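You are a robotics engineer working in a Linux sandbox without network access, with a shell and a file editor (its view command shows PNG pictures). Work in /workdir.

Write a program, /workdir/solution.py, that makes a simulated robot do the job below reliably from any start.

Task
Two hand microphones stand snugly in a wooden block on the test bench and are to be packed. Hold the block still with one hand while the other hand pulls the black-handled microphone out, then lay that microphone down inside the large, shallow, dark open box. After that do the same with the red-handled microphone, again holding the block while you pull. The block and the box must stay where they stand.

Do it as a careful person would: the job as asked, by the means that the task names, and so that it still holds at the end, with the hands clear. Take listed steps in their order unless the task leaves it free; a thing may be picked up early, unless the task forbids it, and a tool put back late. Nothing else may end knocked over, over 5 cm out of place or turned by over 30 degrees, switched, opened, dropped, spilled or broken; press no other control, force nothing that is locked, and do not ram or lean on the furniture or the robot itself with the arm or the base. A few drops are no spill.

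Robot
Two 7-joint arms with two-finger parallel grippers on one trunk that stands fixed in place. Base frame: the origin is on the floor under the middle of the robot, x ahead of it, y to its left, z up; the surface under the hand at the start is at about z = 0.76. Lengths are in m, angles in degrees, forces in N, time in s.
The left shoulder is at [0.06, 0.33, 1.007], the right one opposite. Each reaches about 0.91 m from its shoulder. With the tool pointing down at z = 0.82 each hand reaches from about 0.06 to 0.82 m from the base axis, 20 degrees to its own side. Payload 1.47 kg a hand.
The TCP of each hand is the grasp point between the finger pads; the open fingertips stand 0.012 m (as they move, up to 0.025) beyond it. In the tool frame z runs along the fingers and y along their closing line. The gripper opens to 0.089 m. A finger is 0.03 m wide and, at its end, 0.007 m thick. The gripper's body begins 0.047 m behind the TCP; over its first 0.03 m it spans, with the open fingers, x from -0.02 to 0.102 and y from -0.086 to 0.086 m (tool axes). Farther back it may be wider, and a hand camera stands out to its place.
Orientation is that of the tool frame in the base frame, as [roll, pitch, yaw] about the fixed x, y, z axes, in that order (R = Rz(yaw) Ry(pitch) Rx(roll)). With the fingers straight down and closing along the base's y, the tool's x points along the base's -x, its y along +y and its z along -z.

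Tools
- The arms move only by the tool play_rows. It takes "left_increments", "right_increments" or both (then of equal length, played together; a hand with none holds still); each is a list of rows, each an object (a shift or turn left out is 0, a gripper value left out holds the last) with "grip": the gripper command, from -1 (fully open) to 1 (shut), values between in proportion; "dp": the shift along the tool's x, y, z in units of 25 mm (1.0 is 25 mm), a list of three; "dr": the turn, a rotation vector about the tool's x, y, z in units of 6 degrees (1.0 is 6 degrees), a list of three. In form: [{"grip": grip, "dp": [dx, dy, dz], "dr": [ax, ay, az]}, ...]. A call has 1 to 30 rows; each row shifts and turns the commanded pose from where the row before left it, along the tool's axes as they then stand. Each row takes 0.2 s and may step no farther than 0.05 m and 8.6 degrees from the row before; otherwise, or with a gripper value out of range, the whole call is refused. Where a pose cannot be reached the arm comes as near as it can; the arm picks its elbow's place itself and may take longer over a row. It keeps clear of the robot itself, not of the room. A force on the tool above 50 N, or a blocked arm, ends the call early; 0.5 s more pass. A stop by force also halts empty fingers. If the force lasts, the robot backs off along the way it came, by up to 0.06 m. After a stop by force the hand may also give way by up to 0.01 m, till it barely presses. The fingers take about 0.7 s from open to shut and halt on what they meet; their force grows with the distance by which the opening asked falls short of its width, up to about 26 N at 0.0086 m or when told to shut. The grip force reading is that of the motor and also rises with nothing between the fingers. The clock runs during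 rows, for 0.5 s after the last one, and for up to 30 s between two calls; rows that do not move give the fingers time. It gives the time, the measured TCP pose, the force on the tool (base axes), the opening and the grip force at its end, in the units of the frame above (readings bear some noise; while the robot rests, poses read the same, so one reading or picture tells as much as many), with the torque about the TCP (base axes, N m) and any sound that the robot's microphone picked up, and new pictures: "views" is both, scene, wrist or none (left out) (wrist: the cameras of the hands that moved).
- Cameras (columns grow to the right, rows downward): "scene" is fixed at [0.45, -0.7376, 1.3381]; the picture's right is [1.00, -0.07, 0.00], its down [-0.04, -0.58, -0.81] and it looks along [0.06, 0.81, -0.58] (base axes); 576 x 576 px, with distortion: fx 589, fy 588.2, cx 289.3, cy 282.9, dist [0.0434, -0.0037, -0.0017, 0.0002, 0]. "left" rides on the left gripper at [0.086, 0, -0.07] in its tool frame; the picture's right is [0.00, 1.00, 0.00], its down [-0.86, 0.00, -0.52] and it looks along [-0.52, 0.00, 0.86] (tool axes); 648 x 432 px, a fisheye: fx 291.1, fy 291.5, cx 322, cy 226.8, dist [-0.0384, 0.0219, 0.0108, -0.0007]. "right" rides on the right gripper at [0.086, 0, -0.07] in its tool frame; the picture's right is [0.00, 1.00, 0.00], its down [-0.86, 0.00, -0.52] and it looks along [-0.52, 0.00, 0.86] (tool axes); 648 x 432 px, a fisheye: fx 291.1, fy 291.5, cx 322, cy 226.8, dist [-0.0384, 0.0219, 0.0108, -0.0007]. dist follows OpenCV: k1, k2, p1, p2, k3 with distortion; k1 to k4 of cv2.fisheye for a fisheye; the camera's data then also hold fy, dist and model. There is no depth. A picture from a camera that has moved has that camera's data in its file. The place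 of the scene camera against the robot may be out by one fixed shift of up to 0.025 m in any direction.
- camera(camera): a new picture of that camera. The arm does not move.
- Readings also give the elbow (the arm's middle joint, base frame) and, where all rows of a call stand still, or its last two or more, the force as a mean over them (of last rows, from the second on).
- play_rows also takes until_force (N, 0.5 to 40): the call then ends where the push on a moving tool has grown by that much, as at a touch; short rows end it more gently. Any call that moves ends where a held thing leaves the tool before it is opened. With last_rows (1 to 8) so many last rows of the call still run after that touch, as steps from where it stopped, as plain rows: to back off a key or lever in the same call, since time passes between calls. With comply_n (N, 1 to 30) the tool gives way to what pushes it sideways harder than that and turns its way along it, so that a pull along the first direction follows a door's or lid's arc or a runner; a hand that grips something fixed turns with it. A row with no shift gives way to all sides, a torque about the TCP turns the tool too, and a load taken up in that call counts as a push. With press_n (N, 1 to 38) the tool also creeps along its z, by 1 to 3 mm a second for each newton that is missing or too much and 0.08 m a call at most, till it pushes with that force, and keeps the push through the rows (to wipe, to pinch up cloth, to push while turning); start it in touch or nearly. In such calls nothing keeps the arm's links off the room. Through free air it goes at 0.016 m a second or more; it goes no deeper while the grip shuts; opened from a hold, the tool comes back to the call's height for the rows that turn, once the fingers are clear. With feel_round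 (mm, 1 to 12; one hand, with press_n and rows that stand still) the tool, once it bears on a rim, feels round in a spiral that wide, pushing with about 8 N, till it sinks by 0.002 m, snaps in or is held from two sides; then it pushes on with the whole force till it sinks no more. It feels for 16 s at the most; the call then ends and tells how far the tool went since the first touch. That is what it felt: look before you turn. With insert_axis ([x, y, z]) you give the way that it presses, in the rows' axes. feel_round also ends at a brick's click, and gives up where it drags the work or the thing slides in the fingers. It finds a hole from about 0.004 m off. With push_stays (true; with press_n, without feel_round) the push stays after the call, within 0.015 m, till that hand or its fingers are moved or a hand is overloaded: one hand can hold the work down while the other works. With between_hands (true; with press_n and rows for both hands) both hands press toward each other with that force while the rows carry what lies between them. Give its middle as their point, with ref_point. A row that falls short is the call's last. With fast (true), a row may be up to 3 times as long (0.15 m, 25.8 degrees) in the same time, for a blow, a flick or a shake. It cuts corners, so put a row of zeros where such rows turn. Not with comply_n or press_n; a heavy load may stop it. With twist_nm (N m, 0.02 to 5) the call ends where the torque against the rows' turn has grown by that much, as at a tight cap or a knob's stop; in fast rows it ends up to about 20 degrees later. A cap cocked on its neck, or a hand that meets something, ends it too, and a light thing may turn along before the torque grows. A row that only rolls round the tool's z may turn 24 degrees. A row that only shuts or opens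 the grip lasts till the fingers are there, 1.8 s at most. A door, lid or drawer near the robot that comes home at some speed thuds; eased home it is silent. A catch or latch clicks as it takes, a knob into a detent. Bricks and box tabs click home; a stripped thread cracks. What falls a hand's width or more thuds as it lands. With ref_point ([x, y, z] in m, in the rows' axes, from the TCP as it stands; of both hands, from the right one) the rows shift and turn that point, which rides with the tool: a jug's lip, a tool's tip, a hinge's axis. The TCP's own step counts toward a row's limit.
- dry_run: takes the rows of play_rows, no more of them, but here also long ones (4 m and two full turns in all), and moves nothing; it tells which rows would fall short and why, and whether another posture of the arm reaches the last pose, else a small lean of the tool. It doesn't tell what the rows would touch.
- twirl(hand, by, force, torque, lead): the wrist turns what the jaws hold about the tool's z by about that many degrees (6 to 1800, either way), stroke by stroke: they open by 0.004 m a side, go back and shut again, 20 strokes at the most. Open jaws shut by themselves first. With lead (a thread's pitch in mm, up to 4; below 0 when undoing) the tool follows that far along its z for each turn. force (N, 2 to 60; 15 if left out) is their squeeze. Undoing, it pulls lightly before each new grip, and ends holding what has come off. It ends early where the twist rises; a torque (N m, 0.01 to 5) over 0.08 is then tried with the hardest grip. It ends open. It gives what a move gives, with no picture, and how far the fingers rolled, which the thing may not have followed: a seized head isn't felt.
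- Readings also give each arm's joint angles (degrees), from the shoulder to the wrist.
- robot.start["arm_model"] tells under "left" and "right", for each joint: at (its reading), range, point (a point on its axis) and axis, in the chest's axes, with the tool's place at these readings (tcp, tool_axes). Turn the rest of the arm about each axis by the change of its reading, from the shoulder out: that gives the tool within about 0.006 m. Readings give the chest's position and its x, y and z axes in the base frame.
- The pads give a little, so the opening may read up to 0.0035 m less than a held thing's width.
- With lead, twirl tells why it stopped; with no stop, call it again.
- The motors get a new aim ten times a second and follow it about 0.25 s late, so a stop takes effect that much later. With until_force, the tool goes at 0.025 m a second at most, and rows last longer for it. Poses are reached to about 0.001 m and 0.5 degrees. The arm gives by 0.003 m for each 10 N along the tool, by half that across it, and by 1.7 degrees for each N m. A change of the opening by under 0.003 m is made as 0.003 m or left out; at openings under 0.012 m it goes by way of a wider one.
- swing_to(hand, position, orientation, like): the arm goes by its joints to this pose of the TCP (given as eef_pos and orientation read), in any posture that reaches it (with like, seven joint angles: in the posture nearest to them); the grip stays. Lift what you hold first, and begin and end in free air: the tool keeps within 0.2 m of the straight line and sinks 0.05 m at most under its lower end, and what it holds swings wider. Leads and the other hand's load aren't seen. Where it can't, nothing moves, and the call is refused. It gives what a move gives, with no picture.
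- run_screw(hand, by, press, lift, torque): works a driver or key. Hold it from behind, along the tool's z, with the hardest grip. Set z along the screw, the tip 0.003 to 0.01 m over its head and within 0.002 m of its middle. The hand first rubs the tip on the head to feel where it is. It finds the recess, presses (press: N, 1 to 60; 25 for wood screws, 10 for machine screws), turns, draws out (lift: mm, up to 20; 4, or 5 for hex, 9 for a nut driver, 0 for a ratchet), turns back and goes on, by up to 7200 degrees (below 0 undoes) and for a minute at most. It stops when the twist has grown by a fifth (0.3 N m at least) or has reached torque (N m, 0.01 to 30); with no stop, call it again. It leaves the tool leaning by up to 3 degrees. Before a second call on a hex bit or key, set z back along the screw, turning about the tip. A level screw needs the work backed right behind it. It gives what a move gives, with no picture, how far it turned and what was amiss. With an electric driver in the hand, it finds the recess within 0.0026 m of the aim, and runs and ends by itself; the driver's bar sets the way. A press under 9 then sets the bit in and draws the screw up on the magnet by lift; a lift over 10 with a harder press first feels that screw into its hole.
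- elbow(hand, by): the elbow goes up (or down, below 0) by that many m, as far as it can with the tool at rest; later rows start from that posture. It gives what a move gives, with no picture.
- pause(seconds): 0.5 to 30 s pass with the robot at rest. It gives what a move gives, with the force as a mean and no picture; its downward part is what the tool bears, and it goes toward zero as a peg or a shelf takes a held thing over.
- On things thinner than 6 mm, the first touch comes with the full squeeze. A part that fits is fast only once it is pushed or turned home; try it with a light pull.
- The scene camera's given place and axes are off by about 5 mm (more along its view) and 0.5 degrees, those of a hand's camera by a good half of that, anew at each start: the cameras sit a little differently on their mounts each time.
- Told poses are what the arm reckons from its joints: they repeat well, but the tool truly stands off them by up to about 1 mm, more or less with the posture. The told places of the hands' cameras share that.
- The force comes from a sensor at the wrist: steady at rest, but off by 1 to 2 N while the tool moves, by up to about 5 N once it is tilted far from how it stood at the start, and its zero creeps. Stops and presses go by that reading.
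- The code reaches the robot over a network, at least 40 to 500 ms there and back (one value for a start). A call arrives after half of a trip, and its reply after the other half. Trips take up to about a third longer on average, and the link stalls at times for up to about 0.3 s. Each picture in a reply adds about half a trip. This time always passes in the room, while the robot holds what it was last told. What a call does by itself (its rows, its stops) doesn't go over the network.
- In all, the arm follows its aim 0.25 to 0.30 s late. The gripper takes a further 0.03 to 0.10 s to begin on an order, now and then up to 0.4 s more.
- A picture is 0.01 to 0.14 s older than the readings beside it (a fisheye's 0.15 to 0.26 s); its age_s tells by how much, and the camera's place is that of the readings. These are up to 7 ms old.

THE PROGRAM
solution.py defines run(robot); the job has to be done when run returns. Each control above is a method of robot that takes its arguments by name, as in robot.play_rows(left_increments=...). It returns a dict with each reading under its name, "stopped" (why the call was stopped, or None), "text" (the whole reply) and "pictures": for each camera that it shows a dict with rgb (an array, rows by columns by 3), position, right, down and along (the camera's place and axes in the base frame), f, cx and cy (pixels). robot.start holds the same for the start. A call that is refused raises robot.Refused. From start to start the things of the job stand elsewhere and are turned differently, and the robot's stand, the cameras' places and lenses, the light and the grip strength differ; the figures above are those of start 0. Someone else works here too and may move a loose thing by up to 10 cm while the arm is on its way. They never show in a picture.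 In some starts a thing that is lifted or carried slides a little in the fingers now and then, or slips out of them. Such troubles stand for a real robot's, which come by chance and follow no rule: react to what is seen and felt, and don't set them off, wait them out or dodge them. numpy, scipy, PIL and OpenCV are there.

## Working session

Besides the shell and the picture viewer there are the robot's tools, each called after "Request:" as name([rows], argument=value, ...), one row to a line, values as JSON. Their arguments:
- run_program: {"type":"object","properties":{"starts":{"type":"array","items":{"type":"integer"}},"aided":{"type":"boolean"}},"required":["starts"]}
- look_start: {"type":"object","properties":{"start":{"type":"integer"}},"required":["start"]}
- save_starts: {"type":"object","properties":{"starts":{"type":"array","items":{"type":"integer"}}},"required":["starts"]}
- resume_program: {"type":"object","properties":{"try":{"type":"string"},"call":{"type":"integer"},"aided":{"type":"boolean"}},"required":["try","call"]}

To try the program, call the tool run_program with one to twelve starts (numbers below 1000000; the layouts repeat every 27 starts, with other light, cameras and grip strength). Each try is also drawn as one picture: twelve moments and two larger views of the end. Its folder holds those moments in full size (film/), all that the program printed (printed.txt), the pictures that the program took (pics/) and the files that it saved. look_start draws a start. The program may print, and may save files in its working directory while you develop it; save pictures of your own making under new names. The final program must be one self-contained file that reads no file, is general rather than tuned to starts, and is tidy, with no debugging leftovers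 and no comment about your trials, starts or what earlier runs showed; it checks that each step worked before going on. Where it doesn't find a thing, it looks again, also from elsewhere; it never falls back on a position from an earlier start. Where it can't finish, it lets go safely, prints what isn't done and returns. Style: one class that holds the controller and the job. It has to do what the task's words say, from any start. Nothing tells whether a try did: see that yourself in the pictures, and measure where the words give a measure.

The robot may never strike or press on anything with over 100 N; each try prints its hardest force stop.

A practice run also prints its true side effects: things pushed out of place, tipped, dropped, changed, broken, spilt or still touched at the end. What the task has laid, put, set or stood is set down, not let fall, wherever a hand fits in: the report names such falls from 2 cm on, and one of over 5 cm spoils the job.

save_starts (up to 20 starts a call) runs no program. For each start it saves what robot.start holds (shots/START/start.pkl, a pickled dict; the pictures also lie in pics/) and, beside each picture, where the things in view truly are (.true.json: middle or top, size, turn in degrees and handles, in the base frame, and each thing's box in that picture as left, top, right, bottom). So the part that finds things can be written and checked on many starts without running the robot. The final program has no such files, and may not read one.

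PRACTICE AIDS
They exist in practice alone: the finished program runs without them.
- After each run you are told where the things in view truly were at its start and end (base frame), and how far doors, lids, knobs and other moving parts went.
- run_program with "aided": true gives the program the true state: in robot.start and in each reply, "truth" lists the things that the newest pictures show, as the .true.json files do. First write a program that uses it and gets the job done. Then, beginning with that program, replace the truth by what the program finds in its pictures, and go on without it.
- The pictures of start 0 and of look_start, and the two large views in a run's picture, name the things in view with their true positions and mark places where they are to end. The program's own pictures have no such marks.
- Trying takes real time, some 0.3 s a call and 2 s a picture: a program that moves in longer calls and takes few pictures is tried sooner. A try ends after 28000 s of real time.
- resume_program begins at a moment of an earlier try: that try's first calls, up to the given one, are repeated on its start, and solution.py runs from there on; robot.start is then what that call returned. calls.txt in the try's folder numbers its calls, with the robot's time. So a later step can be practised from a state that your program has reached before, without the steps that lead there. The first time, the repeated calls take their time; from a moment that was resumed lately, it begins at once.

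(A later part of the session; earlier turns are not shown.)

Request:
run_program(starts=[1,7,13,17,19,25], aided=true)

```text
start 1: the program crashed; ended at 28 s after 21 calls; force stops 0; side effects: mic block is still touched; mic black is still touched; picture: runs/006_start1/film.png
truly, at the start (base frame, m): microphone block middle [0.785, 0.106, 0.79], turned -75.0 degrees; black hand microphone middle [0.777, 0.135, 0.857], turned -75.0 degrees; flat gift box top [0.452, -0.158, 0.763], turned -123.0 degrees; red hand microphone middle [0.793, 0.077, 0.857], turned -75.0 degrees; flat gift box middle [0.452, -0.158, 0.778], turned -123.0 degrees; blue AA cell middle [0.652, -0.239, 0.767], turned -100.0 degrees
truly, at the end (base frame, m): microphone block middle [0.785, 0.106, 0.79], turned -75.0 degrees; black hand microphone middle [0.71, 0.117, 0.922], turned -75.0 degrees; flat gift box top [0.452, -0.158, 0.763], turned -123.0 degrees; red hand microphone middle [0.793, 0.077, 0.857], turned -75.0 degrees; copy button middle [0.851, -0.032, 0.799], slid to -0.0 (shut 0.0, open 0.002); erase button middle [0.934, 0.024, 0.805], slid to -0.0 (shut 0.0, open 0.002); stop button middle [0.95, 0.045, 0.805], slid to -0.0 (shut 0.0, open 0.002); record button middle [0.965, 0.065, 0.805], slid to -0.0 (shut 0.0, open 0.002); backup drive power switch middle [0.887, -0.026, 0.8], turned to -12.0 degrees (shut -12.0, open 12.0); recorder power switch middle [0.982, 0.088, 0.806], turned to -12.0 degrees (shut -12.0, open 12.0); card backup drive middle [0.863, -0.049, 0.778], turned -146.0 degrees; red memory card middle [0.873, -0.064, 0.795], turned -146.0 degrees; field recorder middle [0.984, 0.034, 0.781], turned -127.0 degrees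; blue memory card middle [1.002, -0.014, 0.801], turned -127.0 degrees; cell tester cradle spring contact middle [0.798, -0.132, 0.79], slid to -0.0 (shut 0.0, open 0.005); level meter power button middle [1.089, 0.154, 0.791], slid to -0.0 (shut 0.0, open 0.002)
truly, parts that move: cell test button slides from 0 (shut) to 2 (open) mm: -0 at the start, -0 to -0 on the way, -0 at the end; spray bottle trigger turns from 0 (shut) to 20 (open) degrees: -0 at the start, -0 to -0 on the way, -0 at the end; copy button slides from 0 (shut) to 2 (open) mm: -0 at the start, -0 to -0 on the way, -0 at the end; backup drive power switch turns from -12 (shut) to 12 (open) degrees: -12 at the start, -12 to -12 on the way, -12 at the end; erase button slides from 0 (shut) to 2 (open) mm: -0 at the start, -0 to -0 on the way, -0 at the end; stop button slides from 0 (shut) to 2 (open) mm: -0 at the start, -0 to -0 on the way, -0 at the end; record button slides from 0 (shut) to 2 (open) mm: -0 at the start, -0 to -0 on the way, -0 at the end; recorder power switch turns from -12 (shut) to 12 (open) degrees: -12 at the start, -12 to -12 on the way, -12 at the end
 T=[-0.33, -0.07, -0.06] w=0.0887 g=0.1 q=[-16.4, 59.8, 16.2, 72.7, 67.6, 63.0, -125.3] stop=None
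[move] t=16.2 left p=[0.7709, 0.1591, 0.8049] o=[-179.0, -70.0, -76.2] F=[0.6, 1.2, -2.2] T=[-0.35, -0.06, -0.11] w=0.0887 g=0.1 q=[-12.1, 64.2, 17.4, 67.8, 67.9, 59.4, -124.8] stop=None
[grip] t=17.9 left p=[0.7707, 0.1589, 0.8048] o=[-179.3, -70.0, -75.9] F=[0.0, 1.4, -1.9] T=[-0.3, 0.21, -0.05] w=0.07 g=25.9 q=[-12.1, 64.1, 17.4, 67.9, 67.9, 59.3, -124.7] stop=None
[move] t=19.6 right p=[0.7046, 0.115, 0.8936] o=[179.8, -70.0, 15.2] F=[-0.2, 0.9, 2.2] T=[-0.11, 0.36, -0.06] w=0.0473 g=0.0 q=[-104.3, -74.9, 122.3, 63.5, 149.5, -6.6, -86.8] stop=None
[move] t=22.4 right p=[0.7664, 0.132, 0.8707] o=[179.6, -70.0, 15.2] F=[-0.3, 1.4, 2.3] T=[-0.12, 0.36, -0.12] w=0.0473 g=0.0 q=[-110.5, -95.6, 103.7, 55.4, 96.3, 5.6, -9.9] stop=None
[grip] t=23.4 right p=[0.7665, 0.1321, 0.8706] o=[179.8, -70.0, 15.1] F=[-0.4, 1.4, 2.1] T=[-0.12, 0.32, -0.11] w=0.0345 g=25.5 q=[-110.6, -95.6, 103.8, 55.3, 96.4, 5.5, -10.1] stop=None
   inhand [-0.0091 -0.0001  0.0149] 0 tool tilt 0 w 0.0345 t 23.4
   inhand [-0.0088 -0.0004  0.0158] 0 tool tilt 0 w 0.0345 t 25.9
[pull] t=25.9 right p=[0.7657, 0.1316, 0.9357] o=[179.7, -69.9, 15.2] F=[0.0, 0.9, -0.7] T=[-0.11, 0.38, -0.05] w=0.0345 g=25.5 q=[-107.8, -89.0, 102.1, 60.3, 95.3, 10.3, -13.0] stop=None
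   inhand [-0.0088 -0.0004  0.0158] 0 tool tilt 0 w 0.0345 t 25.9
   inhand [-0.0084 -0.0001  0.015 ] 0 tool tilt 0 w 0.0345 t 27.7
[move] t=27.7 right p=[0.6992, 0.114, 0.936] o=[180.0, -70.0, 15.0] F=[-0.4, 1.4, -0.2] T=[-0.14, 0.38, -0.12] w=0.0345 g=25.8 q=[-92.7, -83.4, 104.5, 79.5, 115.6, 8.7, -36.5] stop=None
   inhand [-0.0093 -0.0001  0.0153] 0 tool tilt 0 w 0.0345 t 27.7
Traceback (most recent call last):
  File "solution.py", line 180, in run
    def run(robot): Job(robot).run()
                    ~~~~~~~~~~~~~~^^
  File "solution.py", line 159, in run
    s.lay('right',k,sg)
    ~~~~~^^^^^^^^^^^^^^
  File "solution.py", line 114, in lay
    B=np.array(T['flat gift box_top']['top']);b=np.radians(T['flat gift box']['yaw']);m0=np.array([np.cos(b),np.sin(b),0]);side=np.cross(UP,m0);side*=np.sign(side@[1,-.2,0])
                                                           ~^^^^^^^^^^^^^^^^^
KeyError: 'flat gift box'

start 7: the program crashed; ended at 27 s after 21 calls; force stops 0; side effects: mic block is still touched; mic black is still touched; picture: runs/006_start7/film.png
truly, at the start (base frame, m): microphone block middle [0.785, 0.177, 0.79], turned -75.0 degrees; black hand microphone middle [0.777, 0.206, 0.857], turned -75.0 degrees; flat gift box top [0.479, -0.085, 0.763], turned 44.0 degrees; red hand microphone middle [0.793, 0.148, 0.857], turned -75.0 degrees; flat gift box middle [0.479, -0.085, 0.778], turned 44.0 degrees; blue AA cell middle [0.652, -0.168, 0.767], turned -100.0 degrees; clear adapter pack middle [0.594, -0.276, 0.768], turned -144.0 degrees; green AA cell middle [0.711, -0.124, 0.767], turned -121.0 degrees; sponge middle [0.513, -0.357, 0.776]; orange AA cell middle [0.679, -0.233, 0.767], turned -140.0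 degrees; white AA cell middle [0.714, -0.184, 0.767], turned -157.0 degrees; cell test button middle [0.782, -0.095, 0.785], slid to -0.0 (shut 0.0, open 0.002); cell tester cradle spring contact middle [0.798, -0.061, 0.79], slid to -0.0 (shut 0.0, open 0.005)
truly, at the end (base frame, m): microphone block middle [0.785, 0.177, 0.79], turned -75.0 degrees; black hand microphone middle [0.709, 0.188, 0.913], turned -75.0 degrees; flat gift box top [0.479, -0.085, 0.763], turned 44.0 degrees; red hand microphone middle [0.793, 0.148, 0.857], turned -75.0 degrees; copy button middle [0.851, 0.039, 0.799], slid to -0.0 (shut 0.0, open 0.002); erase button middle [0.934, 0.095, 0.805], slid to -0.0 (shut 0.0, open 0.002); stop button middle [0.95, 0.115, 0.805], slid to -0.0 (shut 0.0, open 0.002); record button middle [0.965, 0.136, 0.805], slid to -0.0 (shut 0.0, open 0.002); backup drive power switch middle [0.887, 0.045, 0.8], turned to -12.0 degrees (shut -12.0, open 12.0); recorder power switch middle [0.982, 0.158, 0.806], turned to -12.0 degrees (shut -12.0, open 12.0); card backup drive middle [0.863, 0.021, 0.778], turned -146.0 degrees; red memory card middle [0.873, 0.006, 0.795], turned -146.0 degrees; field recorder middle [0.984, 0.104, 0.781], turned -127.0 degrees; blue memory card middle [1.002, 0.056, 0.801], turned -127.0 degrees; cell tester cradle spring contact middle [0.798, -0.061, 0.79], slid to -0.0 (shut 0.0, open 0.005); level meter power button middle [1.088, 0.224, 0.791], slid to -0.0 (shut 0.0, open 0.002)
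truly, parts that move: cell test button slides from 0 (shut) to 2 (open) mm: -0 at the start, -0 to -0 on the way, -0 at the end; cell tester cradle spring contact slides from 0 (shut) to 5 (open) mm: -0 at the start, -0 to -0 on the way, -0 at the end; spray bottle trigger turns from 0 (shut) to 20 (open) degrees: -0 at the start, -0 to -0 on the way, -0 at the end; copy button slides from 0 (shut) to 2 (open) mm: -0 at the start, -0 to -0 on the way, -0 at the end; backup drive power switch turns from -12 (shut) to 12 (open) degrees: -12 at the start, -12 to -12 on the way, -12 at the end; erase button slides from 0 (shut) to 2 (open) mm: -0 at the start, -0 to -0 on the way, -0 at the end; stop button slides from 0 (shut) to 2 (open) mm: -0 at the start, -0 to -0 on the way, -0 at the end; record button slides from 0 (shut) to 2 (open) mm: -0 at the start, -0 to -0 on the way, -0 at the end
75.1] F=[-0.1, 0.2, 0.1] T=[0.01, -0.02, 0.0] w=0.0887 g=0.2 q=[-21.1, 62.4, 13.6, 67.4, 64.4, 70.3, -124.6] stop=None
[move] t=15.7 left p=[0.7707, 0.2302, 0.8053] o=[178.9, -69.8, -73.9] F=[0.0, 0.3, 0.8] T=[0.09, 0.01, -0.01] w=0.0887 g=0.0 q=[-17.0, 65.4, 14.9, 64.8, 65.1, 66.2, -123.3] stop=None
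[grip] t=17.5 left p=[0.7706, 0.23, 0.8053] o=[179.2, -69.8, -74.2] F=[-0.6, 0.8, 1.0] T=[0.05, 0.18, -0.1] w=0.07 g=27.5 q=[-17.1, 65.3, 14.9, 64.9, 65.1, 66.1, -123.5] stop=None
[move] t=20.0 right p=[0.7046, 0.1866, 0.8927] o=[-179.7, -70.2, 14.4] F=[1.2, -2.4, 0.4] T=[0.13, 0.09, 0.41] w=0.0467 g=0.1 q=[-99.6, -89.5, 108.4, 66.5, 74.5, 3.2, 7.7] stop=None
[move] t=21.9 right p=[0.7669, 0.2034, 0.8702] o=[-179.9, -70.1, 15.0] F=[1.3, -2.1, 0.9] T=[0.1, 0.15, 0.38] w=0.0467 g=0.1 q=[-121.7, -100.0, 90.7, 34.3, 60.1, 13.8, 37.1] stop=None
[grip] t=23.1 right p=[0.7671, 0.2033, 0.8706] o=[-179.7, -70.2, 14.8] F=[1.8, -2.0, 0.6] T=[0.13, 0.08, 0.35] w=0.0345 g=27.8 q=[-121.7, -100.0, 90.8, 34.3, 60.2, 13.7, 37.0] stop=None
   inhand [-0.0093 -0.      0.0143] 0 tool tilt 0 w 0.0345 t 23.1
   inhand [-0.0176 -0.0003  0.0172] 2 tool tilt 0 w 0.0355 t 25.6
[pull] t=25.6 right p=[0.7664, 0.2032, 0.9355] o=[179.4, -69.6, 15.7] F=[1.1, -1.9, -2.4] T=[0.11, 0.1, 0.35] w=0.0355 g=28.6 q=[-117.5, -92.7, 95.7, 40.5, 63.4, 16.2, 25.4] stop=None
   inhand [-0.0176 -0.0003  0.0172] 2 tool tilt 0 w 0.0355 t 25.6
   inhand [-0.0182 -0.0007  0.0171] 2 tool tilt 0 w 0.0355 t 27.3
[move] t=27.3 right p=[0.6995, 0.1848, 0.9359] o=[179.9, -70.3, 15.0] F=[1.3, -1.7, -2.1] T=[0.09, 0.12, 0.32] w=0.0355 g=27.6 q=[-97.5, -84.2, 108.3, 69.9, 75.4, 4.7, 2.6] stop=None
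   inhand [-0.0182 -0.0007  0.0171] 2 tool tilt 0 w 0.0355 t 27.3
Traceback (most recent call last):
  File "solution.py", line 180, in run
    def run(robot): Job(robot).run()
                    ~~~~~~~~~~~~~~^^
  File "solution.py", line 159, in run
    s.lay('right',k,sg)
    ~~~~~^^^^^^^^^^^^^^
  File "solution.py", line 114, in lay
    B=np.array(T['flat gift box_top']['top']);b=np.radians(T['flat gift box']['yaw']);m0=np.array([np.cos(b),np.sin(b),0]);side=np.cross(UP,m0);side*=np.sign(side@[1,-.2,0])
                                                           ~^^^^^^^^^^^^^^^^^
KeyError: 'flat gift box'

start 13: the program ran to its end; ended at 112 s after 72 calls; force stops 0; side effects: none; picture: runs/006_start13/film.png
truly, at the start (base frame, m): microphone block middle [0.82, 0.142, 0.79], turned -75.0 degrees; black hand microphone middle [0.812, 0.171, 0.857], turned -75.0 degrees; flat gift box top [0.586, -0.044, 0.763], turned 51.0 degrees; red hand microphone middle [0.828, 0.113, 0.857], turned -75.0 degrees; flat gift box middle [0.586, -0.044, 0.778], turned 51.0 degrees; sponge middle [0.548, -0.392, 0.776]; clear adapter pack middle [0.629, -0.311, 0.768], turned -144.0 degrees; blue AA cell middle [0.687, -0.204, 0.767], turned -100.0 degrees; orange AA cell middle [0.714, -0.269, 0.767], turned -140.0 degrees; green AA cell middle [0.746, -0.159, 0.767], turned -121.0 degrees; white AA cell middle [0.75, -0.219, 0.767], turned -157.0 degrees
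truly, at the end (base frame, m): microphone block middle [0.816, 0.139, 0.79], turned -77.0 degrees; black hand microphone middle [0.609, -0.063, 0.783], turned 165.0 degrees; flat gift box top [0.586, -0.044, 0.763], turned 51.0 degrees; red hand microphone middle [0.557, -0.013, 0.783], turned -132.0 degrees; flat gift box middle [0.586, -0.044, 0.778], turned 51.0 degrees; blue AA cell middle [0.687, -0.204, 0.767], turned -100.0 degrees; green AA cell middle [0.746, -0.159, 0.767], turned -121.0 degrees; white AA cell middle [0.75, -0.219, 0.767], turned -157.0 degrees; cell test button middle [0.818, -0.13, 0.785], slid to -0.0 (shut 0.0, open 0.002); cell tester cradle spring contact middle [0.833, -0.097, 0.79], slid to -0.0 (shut 0.0, open 0.005); orange AA cell middle [0.714, -0.269, 0.767], turned -140.0 degrees; clear adapter pack middle [0.629, -0.311, 0.768], turned -144.0 degrees; sponge middle [0.548, -0.392, 0.776]; cell tester middle [0.841, -0.127, 0.776], turned -125.0 degrees; parts bin middle [0.721, -0.566, 0.822], turned -135.0 degrees; spare XLR plug middle [0.695, -0.567, 0.773], turned 39.0 degrees
truly, parts that move: cell test button slides from 0 (shut) to 2 (open) mm: -0 at the start, -0 to -0 on the way, -0 at the end; cell tester cradle spring contact slides from 0 (shut) to 5 (open) mm: -0 at the start, -0 to -0 on the way, -0 at the end; copy button slides from 0 (shut) to 2 (open) mm: -0 at the start, -0 to -0 on the way, -0 at the end; stop button slides from 0 (shut) to 2 (open) mm: -0 at the start, -0 to -0 on the way, -0 at the end; erase button slides from 0 (shut) to 2 (open) mm: -0 at the start, -0 to -0 on the way, -0 at the end; record button slides from 0 (shut) to 2 (open) mm: -0 at the start, -0 to -0 on the way, -0 at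 the end; backup drive power switch turns from -12 (shut) to 12 (open) degrees: -12 at the start, -12 to -12 on the way, -12 at the end; recorder power switch turns from -12 (shut) to 12 (open) degrees: -12 at the start, -12 to -12 on the way, -12 at the end
t 94.3
[move] t=94.3 right p=[0.499, -0.5506, 1.0796] o=[-179.4, -55.0, -15.4] F=[-0.1, 0.1, 0.2] T=[-0.15, 0.04, 0.06] w=0.0884 g=0.1 q=[39.4, -28.5, -49.9, 123.1, 132.1, -25.1, -148.2] stop=None
   inhand [-0.0116 -0.      0.0178] 0 tool tilt 0 w 0.0344 t 95.7
[move] t=95.7 left p=[0.7659, 0.1278, 0.939] o=[179.6, -69.9, -49.9] F=[0.3, 0.8, -2.8] T=[-0.1, 0.01, -0.09] w=0.0344 g=19.9 q=[-8.2, 36.6, 21.8, 93.2, 97.2, 31.7, -128.2] stop=None
   inhand [-0.0119 -0.0006  0.0171] 0 tool tilt 0 w 0.0344 t 95.7
114 0 0.102 every row is in reach
   inhand [-0.0113 -0.0007  0.0165] 89 tool tilt 90 w 0.0344 t 101.7
[carry] t=101.7 left p=[0.5513, -0.0303, 0.8936] o=[-179.9, 20.3, -128.6] F=[0.0, -0.1, -2.8] T=[0.02, -0.02, 0.02] w=0.0344 g=19.9 q=[48.6, 31.9, -7.1, 87.2, -18.5, 63.6, -77.5] stop=None
   inhand [-0.0113 -0.0007  0.0165] 89 tool tilt 90 w 0.0344 t 102.9
   inhand [-0.0113 -0.0007  0.0165] 89 tool tilt 90 w 0.0344 t 102.9
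   inhand [-0.0113 -0.0007  0.0165] 89 tool tilt 90 w 0.0344 t 102.9
   inhand [-0.0114 -0.0015  0.0172] 89 tool tilt 90 w 0.0344 t 105.2
[move] t=105.2 left p=[0.5484, -0.03, 0.8192] o=[179.8, 20.1, -129.2] F=[-0.3, 0.1, -2.7] T=[0.0, 0.0, 0.0] w=0.0344 g=19.8 q=[49.6, 37.2, -8.7, 91.5, -18.3, 54.5, -75.5] stop=None
   inhand [-0.0122 -0.0008  0.0174] 89 tool tilt 90 w 0.0344 t 105.2
   inhand [-0.0105 -0.0012  0.018 ] 86 tool tilt 90 w 0.0344 t 108.1
[down] t=108.1 left p=[0.55, -0.0298, 0.7973] o=[179.7, 20.1, -129.2] F=[0.1, -0.1, -1.9] T=[0.0, -0.01, 0.0] w=0.0344 g=20.2 q=[49.2, 39.5, -8.4, 91.5, -18.6, 52.3, -74.7] stop=stopped in row 10 (left hand): the force on the tool changed by as much as was asked; the commanded pose now lies on the row's line, as far along as the tool got
     ["stopped in row 10 (left hand): the force on the tool changed by as much as was asked; the commanded pose now lies on the row's line, as far along as the tool got"]
   inhand [-0.0105 -0.0012  0.018 ] 86 tool tilt 90 w 0.0344 t 108.1
[grip] t=109.6 left p=[0.5501, -0.0297, 0.7974] o=[179.7, 20.1, -129.2] F=[-0.1, 0.3, 0.0] T=[-0.02, -0.01, 0.0] w=0.0516 g=0.1 q=[49.2, 39.5, -8.4, 91.5, -18.6, 52.3, -74.7] stop=None
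[move] t=111.9 left p=[0.5487, -0.0292, 0.9444] o=[-179.7, 19.7, -129.0] F=[0.0, 0.4, 0.4] T=[-0.06, 0.01, 0.01] w=0.0516 g=0.0 q=[48.4, 28.5, -6.7, 84.2, -17.7, 69.4, -80.0] stop=None
{'black hand microphone': ([0.609, -0.063, 0.783], 86), 'red hand microphone': ([0.557, -0.013, 0.783], 85)}
lowest (np.float64(0.989), 'right', 75.4)

start 17: the program crashed; ended at 36 s after 21 calls; force stops 0; side effects: mic block is still touched; mic black is still touched; picture: runs/006_start17/film.png
truly, at the start (base frame, m): microphone block middle [0.82, 0.071, 0.79], turned -75.0 degrees; black hand microphone middle [0.812, 0.1, 0.857], turned -75.0 degrees; flat gift box top [0.403, -0.31, 0.763], turned -143.0 degrees; red hand microphone middle [0.828, 0.042, 0.857], turned -75.0 degrees; flat gift box middle [0.403, -0.31, 0.778], turned -143.0 degrees; blue AA cell middle [0.687, -0.274, 0.767], turned -100.0 degrees; clear adapter pack middle [0.629, -0.382, 0.768], turned -144.0 degrees; sponge middle [0.548, -0.463, 0.776]; green AA cell middle [0.746, -0.23, 0.767], turned -121.0 degrees; orange AA cell middle [0.714, -0.339, 0.767], turned -140.0 degrees; white AA cell middle [0.75, -0.29, 0.767], turned -157.0 degrees
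truly, at the end (base frame, m): microphone block middle [0.822, 0.071, 0.79], turned -75.0 degrees; black hand microphone middle [0.746, 0.082, 0.922], turned -75.0 degrees; flat gift box top [0.403, -0.31, 0.763], turned -143.0 degrees; red hand microphone middle [0.829, 0.042, 0.857], turned -75.0 degrees; copy button middle [0.886, -0.067, 0.799], slid to -0.0 (shut 0.0, open 0.002); erase button middle [0.969, -0.011, 0.805], slid to -0.0 (shut 0.0, open 0.002); stop button middle [0.985, 0.009, 0.805], slid to -0.0 (shut 0.0, open 0.002); record button middle [1.001, 0.03, 0.805], slid to -0.0 (shut 0.0, open 0.002); backup drive power switch middle [0.922, -0.061, 0.8], turned to -12.0 degrees (shut -12.0, open 12.0); recorder power switch middle [1.018, 0.052, 0.806], turned to -12.0 degrees (shut -12.0, open 12.0); card backup drive middle [0.898, -0.085, 0.778], turned -146.0 degrees; red memory card middle [0.908, -0.1, 0.795], turned -146.0 degrees; field recorder middle [1.02, -0.002, 0.781], turned -127.0 degrees; blue memory card middle [1.037, -0.05, 0.801], turned -127.0 degrees; cell tester cradle spring contact middle [0.833, -0.167, 0.79], slid to -0.0 (shut 0.0, open 0.005); level meter power button middle [1.124, 0.118, 0.791], slid to -0.0 (shut 0.0, open 0.002)
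truly, parts that move: cell test button slides from 0 (shut) to 2 (open) mm: -0 at the start, -0 to -0 on the way, -0 at the end; copy button slides from 0 (shut) to 2 (open) mm: -0 at the start, -0 to -0 on the way, -0 at the end; backup drive power switch turns from -12 (shut) to 12 (open) degrees: -12 at the start, -12 to -12 on the way, -12 at the end; erase button slides from 0 (shut) to 2 (open) mm: -0 at the start, -0 to -0 on the way, -0 at the end; stop button slides from 0 (shut) to 2 (open) mm: -0 at the start, -0 to -0 on the way, -0 at the end; record button slides from 0 (shut) to 2 (open) mm: -0 at the start, -0 to -0 on the way, -0 at the end; recorder power switch turns from -12 (shut) to 12 (open) degrees: -12 at the start, -12 to -12 on the way, -12 at the end; cell tester cradle spring contact slides from 0 (shut) to 5 (open) mm: -0 at the start, -0 to -0 on the way, -0 at the end
 0.5, -0.1] T=[-0.04, -0.06, 0.04] w=0.0888 g=0.0 q=[-11.4, 67.5, 16.7, 59.3, 65.3, 61.8, -119.3] stop=None
[move] t=20.4 left p=[0.8061, 0.1246, 0.8042] o=[179.1, -70.2, -74.2] F=[0.0, 0.2, -0.1] T=[0.0, -0.05, -0.01] w=0.0888 g=0.1 q=[-6.6, 73.8, 17.5, 50.8, 64.7, 59.5, -116.2] stop=None
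[grip] t=22.5 left p=[0.8061, 0.1242, 0.8053] o=[179.4, -70.4, -74.5] F=[1.2, -0.4, 1.7] T=[-0.11, -0.26, -0.15] w=0.0701 g=27.5 q=[-6.6, 73.8, 17.6, 50.7, 64.7, 59.6, -116.2] stop=None
[move] t=24.1 right p=[0.7392, 0.081, 0.8933] o=[179.9, -69.9, 15.1] F=[0.6, -1.3, 0.8] T=[0.06, 0.13, 0.24] w=0.0468 g=0.1 q=[-108.8, -74.6, 122.3, 63.8, 148.7, -2.2, -87.7] stop=None
[move] t=27.5 right p=[0.8016, 0.0967, 0.8698] o=[179.8, -69.9, 15.2] F=[0.5, -1.4, 0.0] T=[0.08, 0.02, 0.21] w=0.0468 g=0.0 q=[-118.4, -93.7, 108.6, 48.8, 99.3, 3.9, -19.4] stop=None
[grip] t=29.1 right p=[0.8013, 0.0971, 0.87] o=[180.0, -70.0, 15.1] F=[0.1, -1.6, 0.0] T=[0.09, -0.01, 0.2] w=0.0343 g=27.4 q=[-118.4, -93.7, 108.7, 48.8, 99.6, 3.8, -19.8] stop=None
   inhand [-0.0081  0.0002  0.0158] 0 tool tilt 0 w 0.0343 t 29.1
   inhand [-0.0071  0.0002  0.016 ] 0 tool tilt 0 w 0.0343 t 32.4
[pull] t=32.4 right p=[0.8008, 0.0969, 0.9352] o=[179.9, -69.9, 15.1] F=[0.8, -1.3, -2.3] T=[0.04, 0.12, 0.22] w=0.0343 g=27.3 q=[-115.1, -86.9, 106.8, 54.9, 97.9, 8.8, -21.3] stop=None
   inhand [-0.0081  0.0002  0.0164] 0 tool tilt 0 w 0.0343 t 32.4
   inhand [-0.0076 -0.0004  0.0163] 0 tool tilt 0 w 0.0343 t 34.8
[move] t=34.8 right p=[0.7338, 0.0784, 0.9348] o=[179.6, -69.9, 15.3] F=[0.4, -1.3, -2.7] T=[0.07, 0.06, 0.19] w=0.0343 g=27.8 q=[-99.4, -79.9, 108.1, 76.0, 124.2, 8.4, -51.0] stop=None
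   inhand [-0.0076 -0.0004  0.0163] 0 tool tilt 0 w 0.0343 t 34.8
Traceback (most recent call last):
  File "solution.py", line 180, in run
    def run(robot): Job(robot).run()
                    ~~~~~~~~~~~~~~^^
  File "solution.py", line 159, in run
    s.lay('right',k,sg)
    ~~~~~^^^^^^^^^^^^^^
  File "solution.py", line 114, in lay
    B=np.array(T['flat gift box_top']['top']);b=np.radians(T['flat gift box']['yaw']);m0=np.array([np.cos(b),np.sin(b),0]);side=np.cross(UP,m0);side*=np.sign(side@[1,-.2,0])
                                                           ~^^^^^^^^^^^^^^^^^
KeyError: 'flat gift box'

start 19: the program ran to its end; ended at 89 s after 57 calls; force stops 0; side effects: none; picture: runs/006_start19/film.png
truly, at the start (base frame, m): microphone block middle [0.785, 0.106, 0.79], turned -75.0 degrees; black hand microphone middle [0.777, 0.135, 0.857], turned -75.0 degrees; flat gift box top [0.565, -0.004, 0.763], turned -133.0 degrees; red hand microphone middle [0.793, 0.077, 0.857], turned -75.0 degrees; flat gift box middle [0.565, -0.004, 0.778], turned -133.0 degrees; blue AA cell middle [0.652, -0.239, 0.767], turned -100.0 degrees; clear adapter pack middle [0.594, -0.346, 0.768], turned -144.0 degrees; green AA cell middle [0.711, -0.194, 0.767], turned -121.0 degrees; sponge middle [0.513, -0.428, 0.776]; orange AA cell middle [0.679, -0.304, 0.767], turned -140.0 degrees; white AA cell middle [0.714, -0.255, 0.767], turned -157.0 degrees; cell test button middle [0.782, -0.165, 0.785], slid to -0.0 (shut 0.0, open 0.002)
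truly, at the end (base frame, m): microphone block middle [0.785, 0.106, 0.79], turned -75.0 degrees; black hand microphone middle [0.594, -0.036, 0.783], turned -45.0 degrees; flat gift box top [0.565, -0.004, 0.763], turned -133.0 degrees; red hand microphone middle [0.537, 0.019, 0.783], turned -43.0 degrees; flat gift box middle [0.565, -0.004, 0.778], turned -133.0 degrees; record button middle [0.965, 0.065, 0.805], slid to -0.0 (shut 0.0, open 0.002); recorder power switch middle [0.982, 0.087, 0.806], turned to -12.0 degrees (shut -12.0, open 12.0); stop button middle [0.95, 0.045, 0.805], slid to -0.0 (shut 0.0, open 0.002); erase button middle [0.934, 0.024, 0.805], slid to -0.0 (shut 0.0, open 0.002); backup drive power switch middle [0.887, -0.026, 0.8], turned to -12.0 degrees (shut -12.0, open 12.0); card backup drive middle [0.863, -0.049, 0.778], turned -146.0 degrees; field recorder middle [0.984, 0.033, 0.781], turned -127.0 degrees; green AA cell middle [0.711, -0.194, 0.767], turned -121.0 degrees; cell tester cradle spring contact middle [0.798, -0.132, 0.79], slid to -0.0 (shut 0.0, open 0.005); blue AA cell middle [0.652, -0.239, 0.767], turned -100.0 degrees; cell test button middle [0.782, -0.165, 0.785], slid to -0.0 (shut 0.0, open 0.002)
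truly, parts that move: cell test button slides from 0 (shut) to 2 (open) mm: -0 at the start, -0 to -0 on the way, -0 at the end; spray bottle trigger turns from 0 (shut) to 20 (open) degrees: -0 at the start, -0 to -0 on the way, -0 at the end; copy button slides from 0 (shut) to 2 (open) mm: -0 at the start, -0 to -0 on the way, -0 at the end; backup drive power switch turns from -12 (shut) to 12 (open) degrees: -12 at the start, -12 to -12 on the way, -12 at the end; erase button slides from 0 (shut) to 2 (open) mm: -0 at the start, -0 to -0 on the way, -0 at the end; stop button slides from 0 (shut) to 2 (open) mm: -0 at the start, -0 to -0 on the way, -0 at the end; record button slides from 0 (shut) to 2 (open) mm: -0 at the start, -0 to -0 on the way, -0 at the end; recorder power switch turns from -12 (shut) to 12 (open) degrees: -12 at the start, -12 to -12 on the way, -12 at the end
0.0348 g=28.2 q=[-93.6, -79.7, 104.4, 85.2, 134.4, 12.7, -59.3] stop=None
   inhand [-0.0098 -0.0003  0.0161] 0 tool tilt 0 w 0.0348 t 67.8
95 0 0.016 every row is in reach
   inhand [-0.0091  0.0006  0.0178] 89 tool tilt 90 w 0.0344 t 73.3
[carry] t=73.3 right p=[0.5454, 0.0293, 0.8946] o=[-179.8, 20.2, 48.2] F=[0.0, -0.1, -2.7] T=[-0.01, 0.0, -0.04] w=0.0344 g=26.6 q=[-119.3, -66.2, 115.5, 45.3, 46.3, 108.2, -28.9] stop=None
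   inhand [-0.0085  0.0002  0.0178] 89 tool tilt 90 w 0.0344 t 74.6
   inhand [-0.0085  0.0002  0.0178] 89 tool tilt 90 w 0.0344 t 74.6
   inhand [-0.0085  0.0002  0.0178] 89 tool tilt 90 w 0.0344 t 74.6
   inhand [-0.0089  0.0003  0.0178] 89 tool tilt 90 w 0.0344 t 77.2
[move] t=77.2 right p=[0.5455, 0.0299, 0.8197] o=[-179.8, 19.9, 47.9] F=[-0.4, -0.5, -2.8] T=[0.04, -0.01, -0.04] w=0.0344 g=26.6 q=[-114.9, -70.3, 116.1, 54.9, 48.8, 98.8, -30.8] stop=None
   inhand [-0.0086  0.0003  0.0187] 89 tool tilt 90 w 0.0344 t 77.2
   inhand [-0.0079  0.0005  0.0194] 86 tool tilt 90 w 0.0344 t 80.2
[down] t=80.2 right p=[0.5461, 0.0297, 0.7985] o=[-179.8, 19.9, 47.7] F=[0.2, -0.2, -2.6] T=[0.02, 0.03, -0.04] w=0.0344 g=27.4 q=[-114.8, -72.0, 116.7, 55.6, 49.7, 97.0, -30.8] stop=stopped in row 9 (right hand): the force on the tool changed by as much as was asked; the commanded pose now lies on the row's line, as far along as the tool got
     ["stopped in row 9 (right hand): the force on the tool changed by as much as was asked; the commanded pose now lies on the row's line, as far along as the tool got"]
   inhand [-0.0083  0.0005  0.0184] 86 tool tilt 90 w 0.0344 t 80.2
[grip] t=82.7 right p=[0.5464, 0.0288, 0.7992] o=[179.7, 20.0, 47.5] F=[0.0, -0.1, 0.0] T=[0.0, 0.01, -0.02] w=0.0524 g=0.1 q=[-114.6, -72.0, 116.4, 55.8, 49.4, 96.9, -30.7] stop=None
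[move] t=85.1 right p=[0.5455, 0.03, 0.9437] o=[179.9, 20.0, 48.3] F=[-0.1, 0.0, -0.4] T=[0.01, 0.01, -0.03] w=0.0524 g=0.0 q=[-126.6, -65.8, 116.2, 30.7, 47.4, 116.8, -25.1] stop=None
{'black hand microphone': ([0.594, -0.036, 0.783], 85), 'red hand microphone': ([0.537, 0.019, 0.783], 86)}
[grip] t=86.8 left p=[0.7707, 0.1597, 0.8044] o=[179.4, -69.8, -74.5] F=[0.7, -0.3, 0.6] T=[0.1, 0.06, -0.08] w=0.0884 g=0.0 q=[-12.0, 64.1, 17.1, 67.9, 68.0, 59.5, -124.2] stop=None
[move] t=89.0 left p=[0.7519, 0.2321, 0.8323] o=[179.4, -69.8, -74.5] F=[0.5, -0.6, -0.1] T=[0.02, 0.03, -0.04] w=0.0884 g=0.0 q=[-19.1, 58.0, 15.8, 73.9, 65.9, 65.5, -125.1] stop=None
lowest (np.float64(0.883), 'right', 25.9)

start 25: the program crashed; ended at 45 s after 24 calls; force stops 0; side effects: mic black is still touched; picture: runs/006_start25/film.png
truly, at the start (base frame, m): microphone block middle [0.856, 0.106, 0.79], turned -75.0 degrees; black hand microphone middle [0.848, 0.135, 0.857], turned -75.0 degrees; flat gift box top [0.421, -0.254, 0.763], turned -41.0 degrees; red hand microphone middle [0.863, 0.077, 0.857], turned -75.0 degrees; flat gift box middle [0.421, -0.254, 0.778], turned -41.0 degrees; sponge middle [0.583, -0.428, 0.776]; clear adapter pack middle [0.665, -0.346, 0.768], turned -144.0 degrees; blue AA cell middle [0.723, -0.239, 0.767], turned -100.0 degrees; orange AA cell middle [0.75, -0.304, 0.767], turned -140.0 degrees
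truly, at the end (base frame, m): microphone block middle [0.855, 0.106, 0.79], turned -75.0 degrees; black hand microphone middle [0.795, 0.142, 0.922], turned -75.0 degrees; flat gift box top [0.421, -0.254, 0.763], turned -41.0 degrees; red hand microphone middle [0.863, 0.077, 0.857], turned -75.0 degrees; copy button middle [0.922, -0.032, 0.799], slid to -0.0 (shut 0.0, open 0.002); backup drive power switch middle [0.958, -0.026, 0.8], turned to -12.0 degrees (shut -12.0, open 12.0); erase button middle [1.005, 0.024, 0.805], slid to -0.0 (shut 0.0, open 0.002); stop button middle [1.02, 0.045, 0.805], slid to -0.0 (shut 0.0, open 0.002); card backup drive middle [0.933, -0.049, 0.778], turned -146.0 degrees; record button middle [1.036, 0.065, 0.805], slid to -0.0 (shut 0.0, open 0.002); red memory card middle [0.943, -0.064, 0.795], turned -146.0 degrees; recorder power switch middle [1.053, 0.088, 0.806], turned to -12.0 degrees (shut -12.0, open 12.0); cell tester cradle spring contact middle [0.868, -0.132, 0.79], slid to -0.0 (shut 0.0, open 0.005); field recorder middle [1.055, 0.034, 0.781], turned -127.0 degrees; sponge middle [0.583, -0.428, 0.776]; blue memory card middle [1.072, -0.014, 0.801], turned -127.0 degrees
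truly, parts that move: cell test button slides from 0 (shut) to 2 (open) mm: -0 at the start, -0 to -0 on the way, -0 at the end; cell tester cradle spring contact slides from 0 (shut) to 5 (open) mm: -0 at the start, -0 to -0 on the way, -0 at the end; copy button slides from 0 (shut) to 2 (open) mm: -0 at the start, -0 to -0 on the way, -0 at the end; stop button slides from 0 (shut) to 2 (open) mm: -0 at the start, -0 to -0 on the way, -0 at the end; erase button slides from 0 (shut) to 2 (open) mm: -0 at the start, -0 to -0 on the way, -0 at the end; record button slides from 0 (shut) to 2 (open) mm: -0 at the start, -0 to -0 on the way, -0 at the end; backup drive power switch turns from -12 (shut) to 12 (open) degrees: -12 at the start, -12 to -12 on the way, -12 at the end; recorder power switch turns from -12 (shut) to 12 (open) degrees: -12 at the start, -12 to -12 on the way, -12 at the end
, 0.09, -0.06] w=0.0472 g=0.1 q=[-3.4, 55.5, 18.4, 72.0, 95.8, 28.1, -126.9] stop=None
[grip] t=30.6 left p=[0.8399, 0.1426, 0.87] o=[179.9, -70.1, -44.9] F=[0.3, 0.4, 1.2] T=[0.12, 0.09, -0.05] w=0.0344 g=23.6 q=[-3.6, 55.4, 18.6, 72.3, 96.3, 28.0, -127.6] stop=None
   inhand [-0.0084 -0.0004  0.0149] 0 tool tilt 0 w 0.0344 t 30.6
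   inhand [-0.0085 -0.0005  0.0147] 0 tool tilt 0 w 0.0344 t 34.0
[pull] t=34.0 left p=[0.8399, 0.1424, 0.935] o=[179.8, -70.0, -44.8] F=[-0.1, 0.2, -1.7] T=[0.1, 0.11, -0.03] w=0.0344 g=23.6 q=[-2.8, 48.5, 17.3, 74.3, 90.8, 27.7, -118.2] stop=None
   inhand [-0.0085 -0.0005  0.0147] 0 tool tilt 0 w 0.0344 t 34.0
[press] t=34.0 right p=[0.8309, 0.0464, 0.8433] o=[179.5, -66.1, 35.5] F=[-2.3, -0.4, 11.8] T=[0.12, -0.15, 0.01] w=0.0 g=17.9 q=[22.7, 73.3, 18.3, 42.2, 97.6, -1.1, -116.5] stop=None
   inhand [-0.0085 -0.0005  0.0147] 0 tool tilt 0 w 0.0344 t 34.0
   inhand [-0.0082 -0.0004  0.0142] 0 tool tilt 0 w 0.0344 t 37.3
[move] t=37.3 right p=[0.7842, 0.0145, 0.8666] o=[-179.4, -64.0, 34.4] F=[-0.3, 0.2, -0.3] T=[-0.01, -0.04, -0.08] w=0.0 g=19.0 q=[17.5, 55.5, 15.6, 64.8, 135.2, 2.9, -150.3] stop=None
!!SHORT right [-0.002 -0.001 -0.012] None
   inhand [-0.0086 -0.0005  0.0141] 0 tool tilt 0 w 0.0344 t 43.1
[move] t=43.1 right p=[0.5018, -0.5506, 1.0816] o=[179.9, -55.1, -14.8] F=[0.1, 0.4, -0.7] T=[-0.04, -0.09, -0.05] w=0.0888 g=0.1 q=[45.8, -32.3, -51.8, 124.6, 120.5, -28.8, -138.0] stop=None
   inhand [-0.0086 -0.0008  0.0145] 0 tool tilt 0 w 0.0344 t 44.6
[move] t=44.6 left p=[0.7869, 0.1489, 0.9351] o=[-179.6, -69.7, -45.2] F=[-0.2, 0.5, -1.8] T=[0.08, 0.09, -0.05] w=0.0344 g=24.2 q=[-7.5, 38.5, 20.8, 90.1, 100.9, 27.7, -129.5] stop=None
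   inhand [-0.0086 -0.0008  0.0145] 0 tool tilt 0 w 0.0344 t 44.6
Traceback (most recent call last):
  File "solution.py", line 180, in run
    def run(robot): Job(robot).run()
                    ~~~~~~~~~~~~~~^^
  File "solution.py", line 178, in run
    s.lay('left',k,sg)
    ~~~~~^^^^^^^^^^^^^
  File "solution.py", line 114, in lay
    B=np.array(T['flat gift box_top']['top']);b=np.radians(T['flat gift box']['yaw']);m0=np.array([np.cos(b),np.sin(b),0]);side=np.cross(UP,m0);side*=np.sign(side@[1,-.2,0])
               ~^^^^^^^^^^^^^^^^^^^^^
KeyError: 'flat gift box_top'
```

```bash
cd /workdir/runs; grep -h -B1 -A1 '!!\|press' 006_start13/printed.txt | grep -v inhand | cut -c1-215 | head -30; grep -h 'swing\|slack' 006_start1/printed.txt 006_start7/printed.txt 006_start25/printed.txt| cut -c1-200; grep -h '!!' 006_start{1,7,17,19,25}/printed.txt | cut -c1-200
```

```text
     ["stopped in row 5 (right hand): the force on the tool changed by as much as was asked; the commanded pose now lies on the row's line, as far along as the tool got"]
[press] t=22.6 right p=[0.7943, 0.0822, 0.8437] o=[179.9, -65.9, 34.9] F=[-2.1, -1.0, 11.1] T=[0.03, -0.13, 0.11] w=0.0 g=14.0 q=[31.5, 68.4, 2.7, 46.7, 129.0, 1.4, -132.3] stop=None
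[move] t=24.2 left p=[0.7596, 0.2243, 0.8931] o=[-179.3, -70.0, -45.8] F=[-0.2, 0.9, 0.0] T=[-0.11, -0.01, -0.05] w=0.0472 g=0.1 q=[-15.3, 37.2, 18.4, 98.7, 102.3, 37.4, -136.9] stop=None
--
[press] t=30.4 right p=[0.7943, 0.0822, 0.8437] o=[179.9, -65.9, 34.9] F=[-2.2, -0.9, 11.2] T=[0.02, -0.11, 0.07] w=0.0 g=14.3 q=[31.5, 68.4, 2.7, 46.7, 129.0, 1.4, -132.3] stop=None
--
[move] t=32.6 right p=[0.7481, 0.0499, 0.8662] o=[179.7, -64.3, 35.5] F=[0.3, 0.4, 0.1] T=[-0.1, 0.01, 0.02] w=0.0 g=15.1 q=[33.8, 50.4, -4.6, 73.2, 145.8, 9.7, -144.9] stop=None
!!SHORT right [-0.002 -0.001 -0.013] None
--
     ['left hand out of reach, approached as far as the arm can: row 3 (row 3: the arm is stretched; short by 0.016 m and 0.0 degrees)']
!!SHORT left [-0.     0.    -0.042] None
[swing] t=60.8 left p=[0.5494, 0.3003, 1.0694] o=[179.4, -59.9, -29.4] F=[-0.4, 1.2, 0.1] T=[-0.13, -0.01, -0.09] w=0.0516 g=0.1 q=[-24.5, -24.6, 18.5, 141.7, 84.8, 36.4, -96.8] stop=None
--
     ["stopped in row 5 (right hand): the force on the tool changed by as much as was asked; the commanded pose now lies on the row's line, as far along as the tool got"]
[press] t=77.7 right p=[0.7954, 0.0818, 0.8437] o=[179.8, -66.1, 35.3] F=[-2.1, -1.5, 11.4] T=[-0.01, -0.1, 0.03] w=0.0 g=14.2 q=[32.1, 68.3, 1.2, 47.3, 128.8, 2.4, -131.0] stop=None
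[move] t=79.2 left p=[0.78, 0.1711, 0.8977] o=[-179.7, -69.9, -50.3] F=[-0.2, 0.9, -0.5] T=[-0.18, -0.06, -0.03] w=0.0464 g=0.1 q=[-11.3, 42.2, 20.1, 90.5, 95.5, 35.5, -131.1] stop=None
--
[press] t=85.9 right p=[0.7954, 0.0818, 0.8437] o=[179.8, -66.1, 35.3] F=[-2.1, -1.4, 11.7] T=[-0.02, -0.08, 0.05] w=0.0 g=14.1 q=[32.1, 68.2, 1.1, 47.3, 128.9, 2.5, -131.0] stop=None
!!MOVED microphone block [ 0.82   0.142  0.79  -0.075] [ 0.816  0.139  0.79  -0.077] t 88.9 [0.8197, 0.1212, 0.9388] [0.7488, 0.0515, 0.8667]
[move] t=88.9 right p=[0.7488, 0.0515, 0.8667] o=[-179.7, -64.0, 34.6] F=[0.1, 0.3, 0.0] T=[-0.1, -0.01, 0.02] w=0.0 g=12.9 q=[34.9, 50.8, -5.7, 72.5, 145.2, 9.0, -143.0] stop=None
!!SHORT right [-0.002  0.001 -0.012] None
[swing] t=4.1 left p=[0.5502, 0.3005, 1.0696] o=[-179.7, -60.2, -30.3] F=[0.0, 1.5, -2.8] T=[-0.3, -0.31, -0.16] w=0.0887 g=0.0 q=[-24.6, -24.5, 18.6, 141.6, 85.4, 36.3, -97.8] stop=None
[swing] t=6.8 right p=[0.5497, -0.2199, 1.0697] o=[-179.7, -60.1, 24.8] F=[-0.3, 0.8, 1.7] T=[-0.15, 0.23, -0.05] w=0.0887 g=0.1 q=[-10.6, -23.4, 24.4, 141.1, 93.6, 16.1, -91.7] stop=None
slack (np.float64(0.05941354641813257), np.float64(0.05165380449798329))
[swing] t=4.0 left p=[0.5504, 0.3006, 1.0697] o=[179.7, -60.1, -29.7] F=[-0.2, -0.1, 0.1] T=[0.02, 0.0, 0.02] w=0.0887 g=0.1 q=[-24.7, -24.5, 18.7, 141.6, 85.2, 36.3, -97.3] stop=None
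[swing] t=6.6 right p=[0.5501, -0.2205, 1.0703] o=[179.9, -60.1, 25.2] F=[0.9, -2.0, 0.5] T=[0.14, 0.1, 0.32] w=0.0887 g=0.0 q=[-10.0, -23.3, 23.9, 141.0, 93.3, 15.8, -91.8] stop=None
slack (np.float64(0.05149868141657121), np.float64(0.00931251678058398))
[swing] t=3.0 left p=[0.5502, 0.3003, 1.0699] o=[-179.9, -60.1, -29.9] F=[-0.2, 0.4, 1.0] T=[0.03, 0.08, -0.05] w=0.0888 g=0.0 q=[-24.6, -24.6, 18.7, 141.6, 85.3, 36.1, -97.3] stop=None
[swing] t=6.5 right p=[0.55, -0.2202, 1.0698] o=[179.8, -59.9, 25.1] F=[-0.3, 0.1, -0.1] T=[0.0, -0.03, -0.04] w=0.0888 g=0.0 q=[-10.0, -23.2, 24.1, 141.0, 92.9, 15.5, -91.3] stop=None
slack (np.float64(-0.010373501058714374), np.float64(-0.00737439553897834))
!!SHORT right [ 0.    -0.    -0.071] None
!!SHORT right [-0.002 -0.001 -0.012] None
```

```bash
cd /workdir/runs; ls 006_start13/pics | grep png | tr '\n' ' '; ls 006_start19/film
```

```text
000_left.png 000_right.png 000_scene.png 005_right.png 006_left.png 008_left.png 011_right.png 016_right.png 016_scene.png 018_left.png 021_left.png 024_left.png 025_right.png 030_scene.png 035_left.png 036_scene.png 038_left.png 040_left.png 044_left.png 050_left.png 053_right.png 058_right.png 058_scene.png 060_left.png 064_left.png 066_left.png 067_right.png 073_scene.png 078_left.png 079_scene.png 081_left.png 083_left.png 087_left.png 00_0s.png
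01_14s.png
02_19s.png
03_31s.png
04_37s.png
05_39s.png
06_50s.png
07_58s.png
08_68s.png
09_75s.png
10_81s.png
11_89s.png
```

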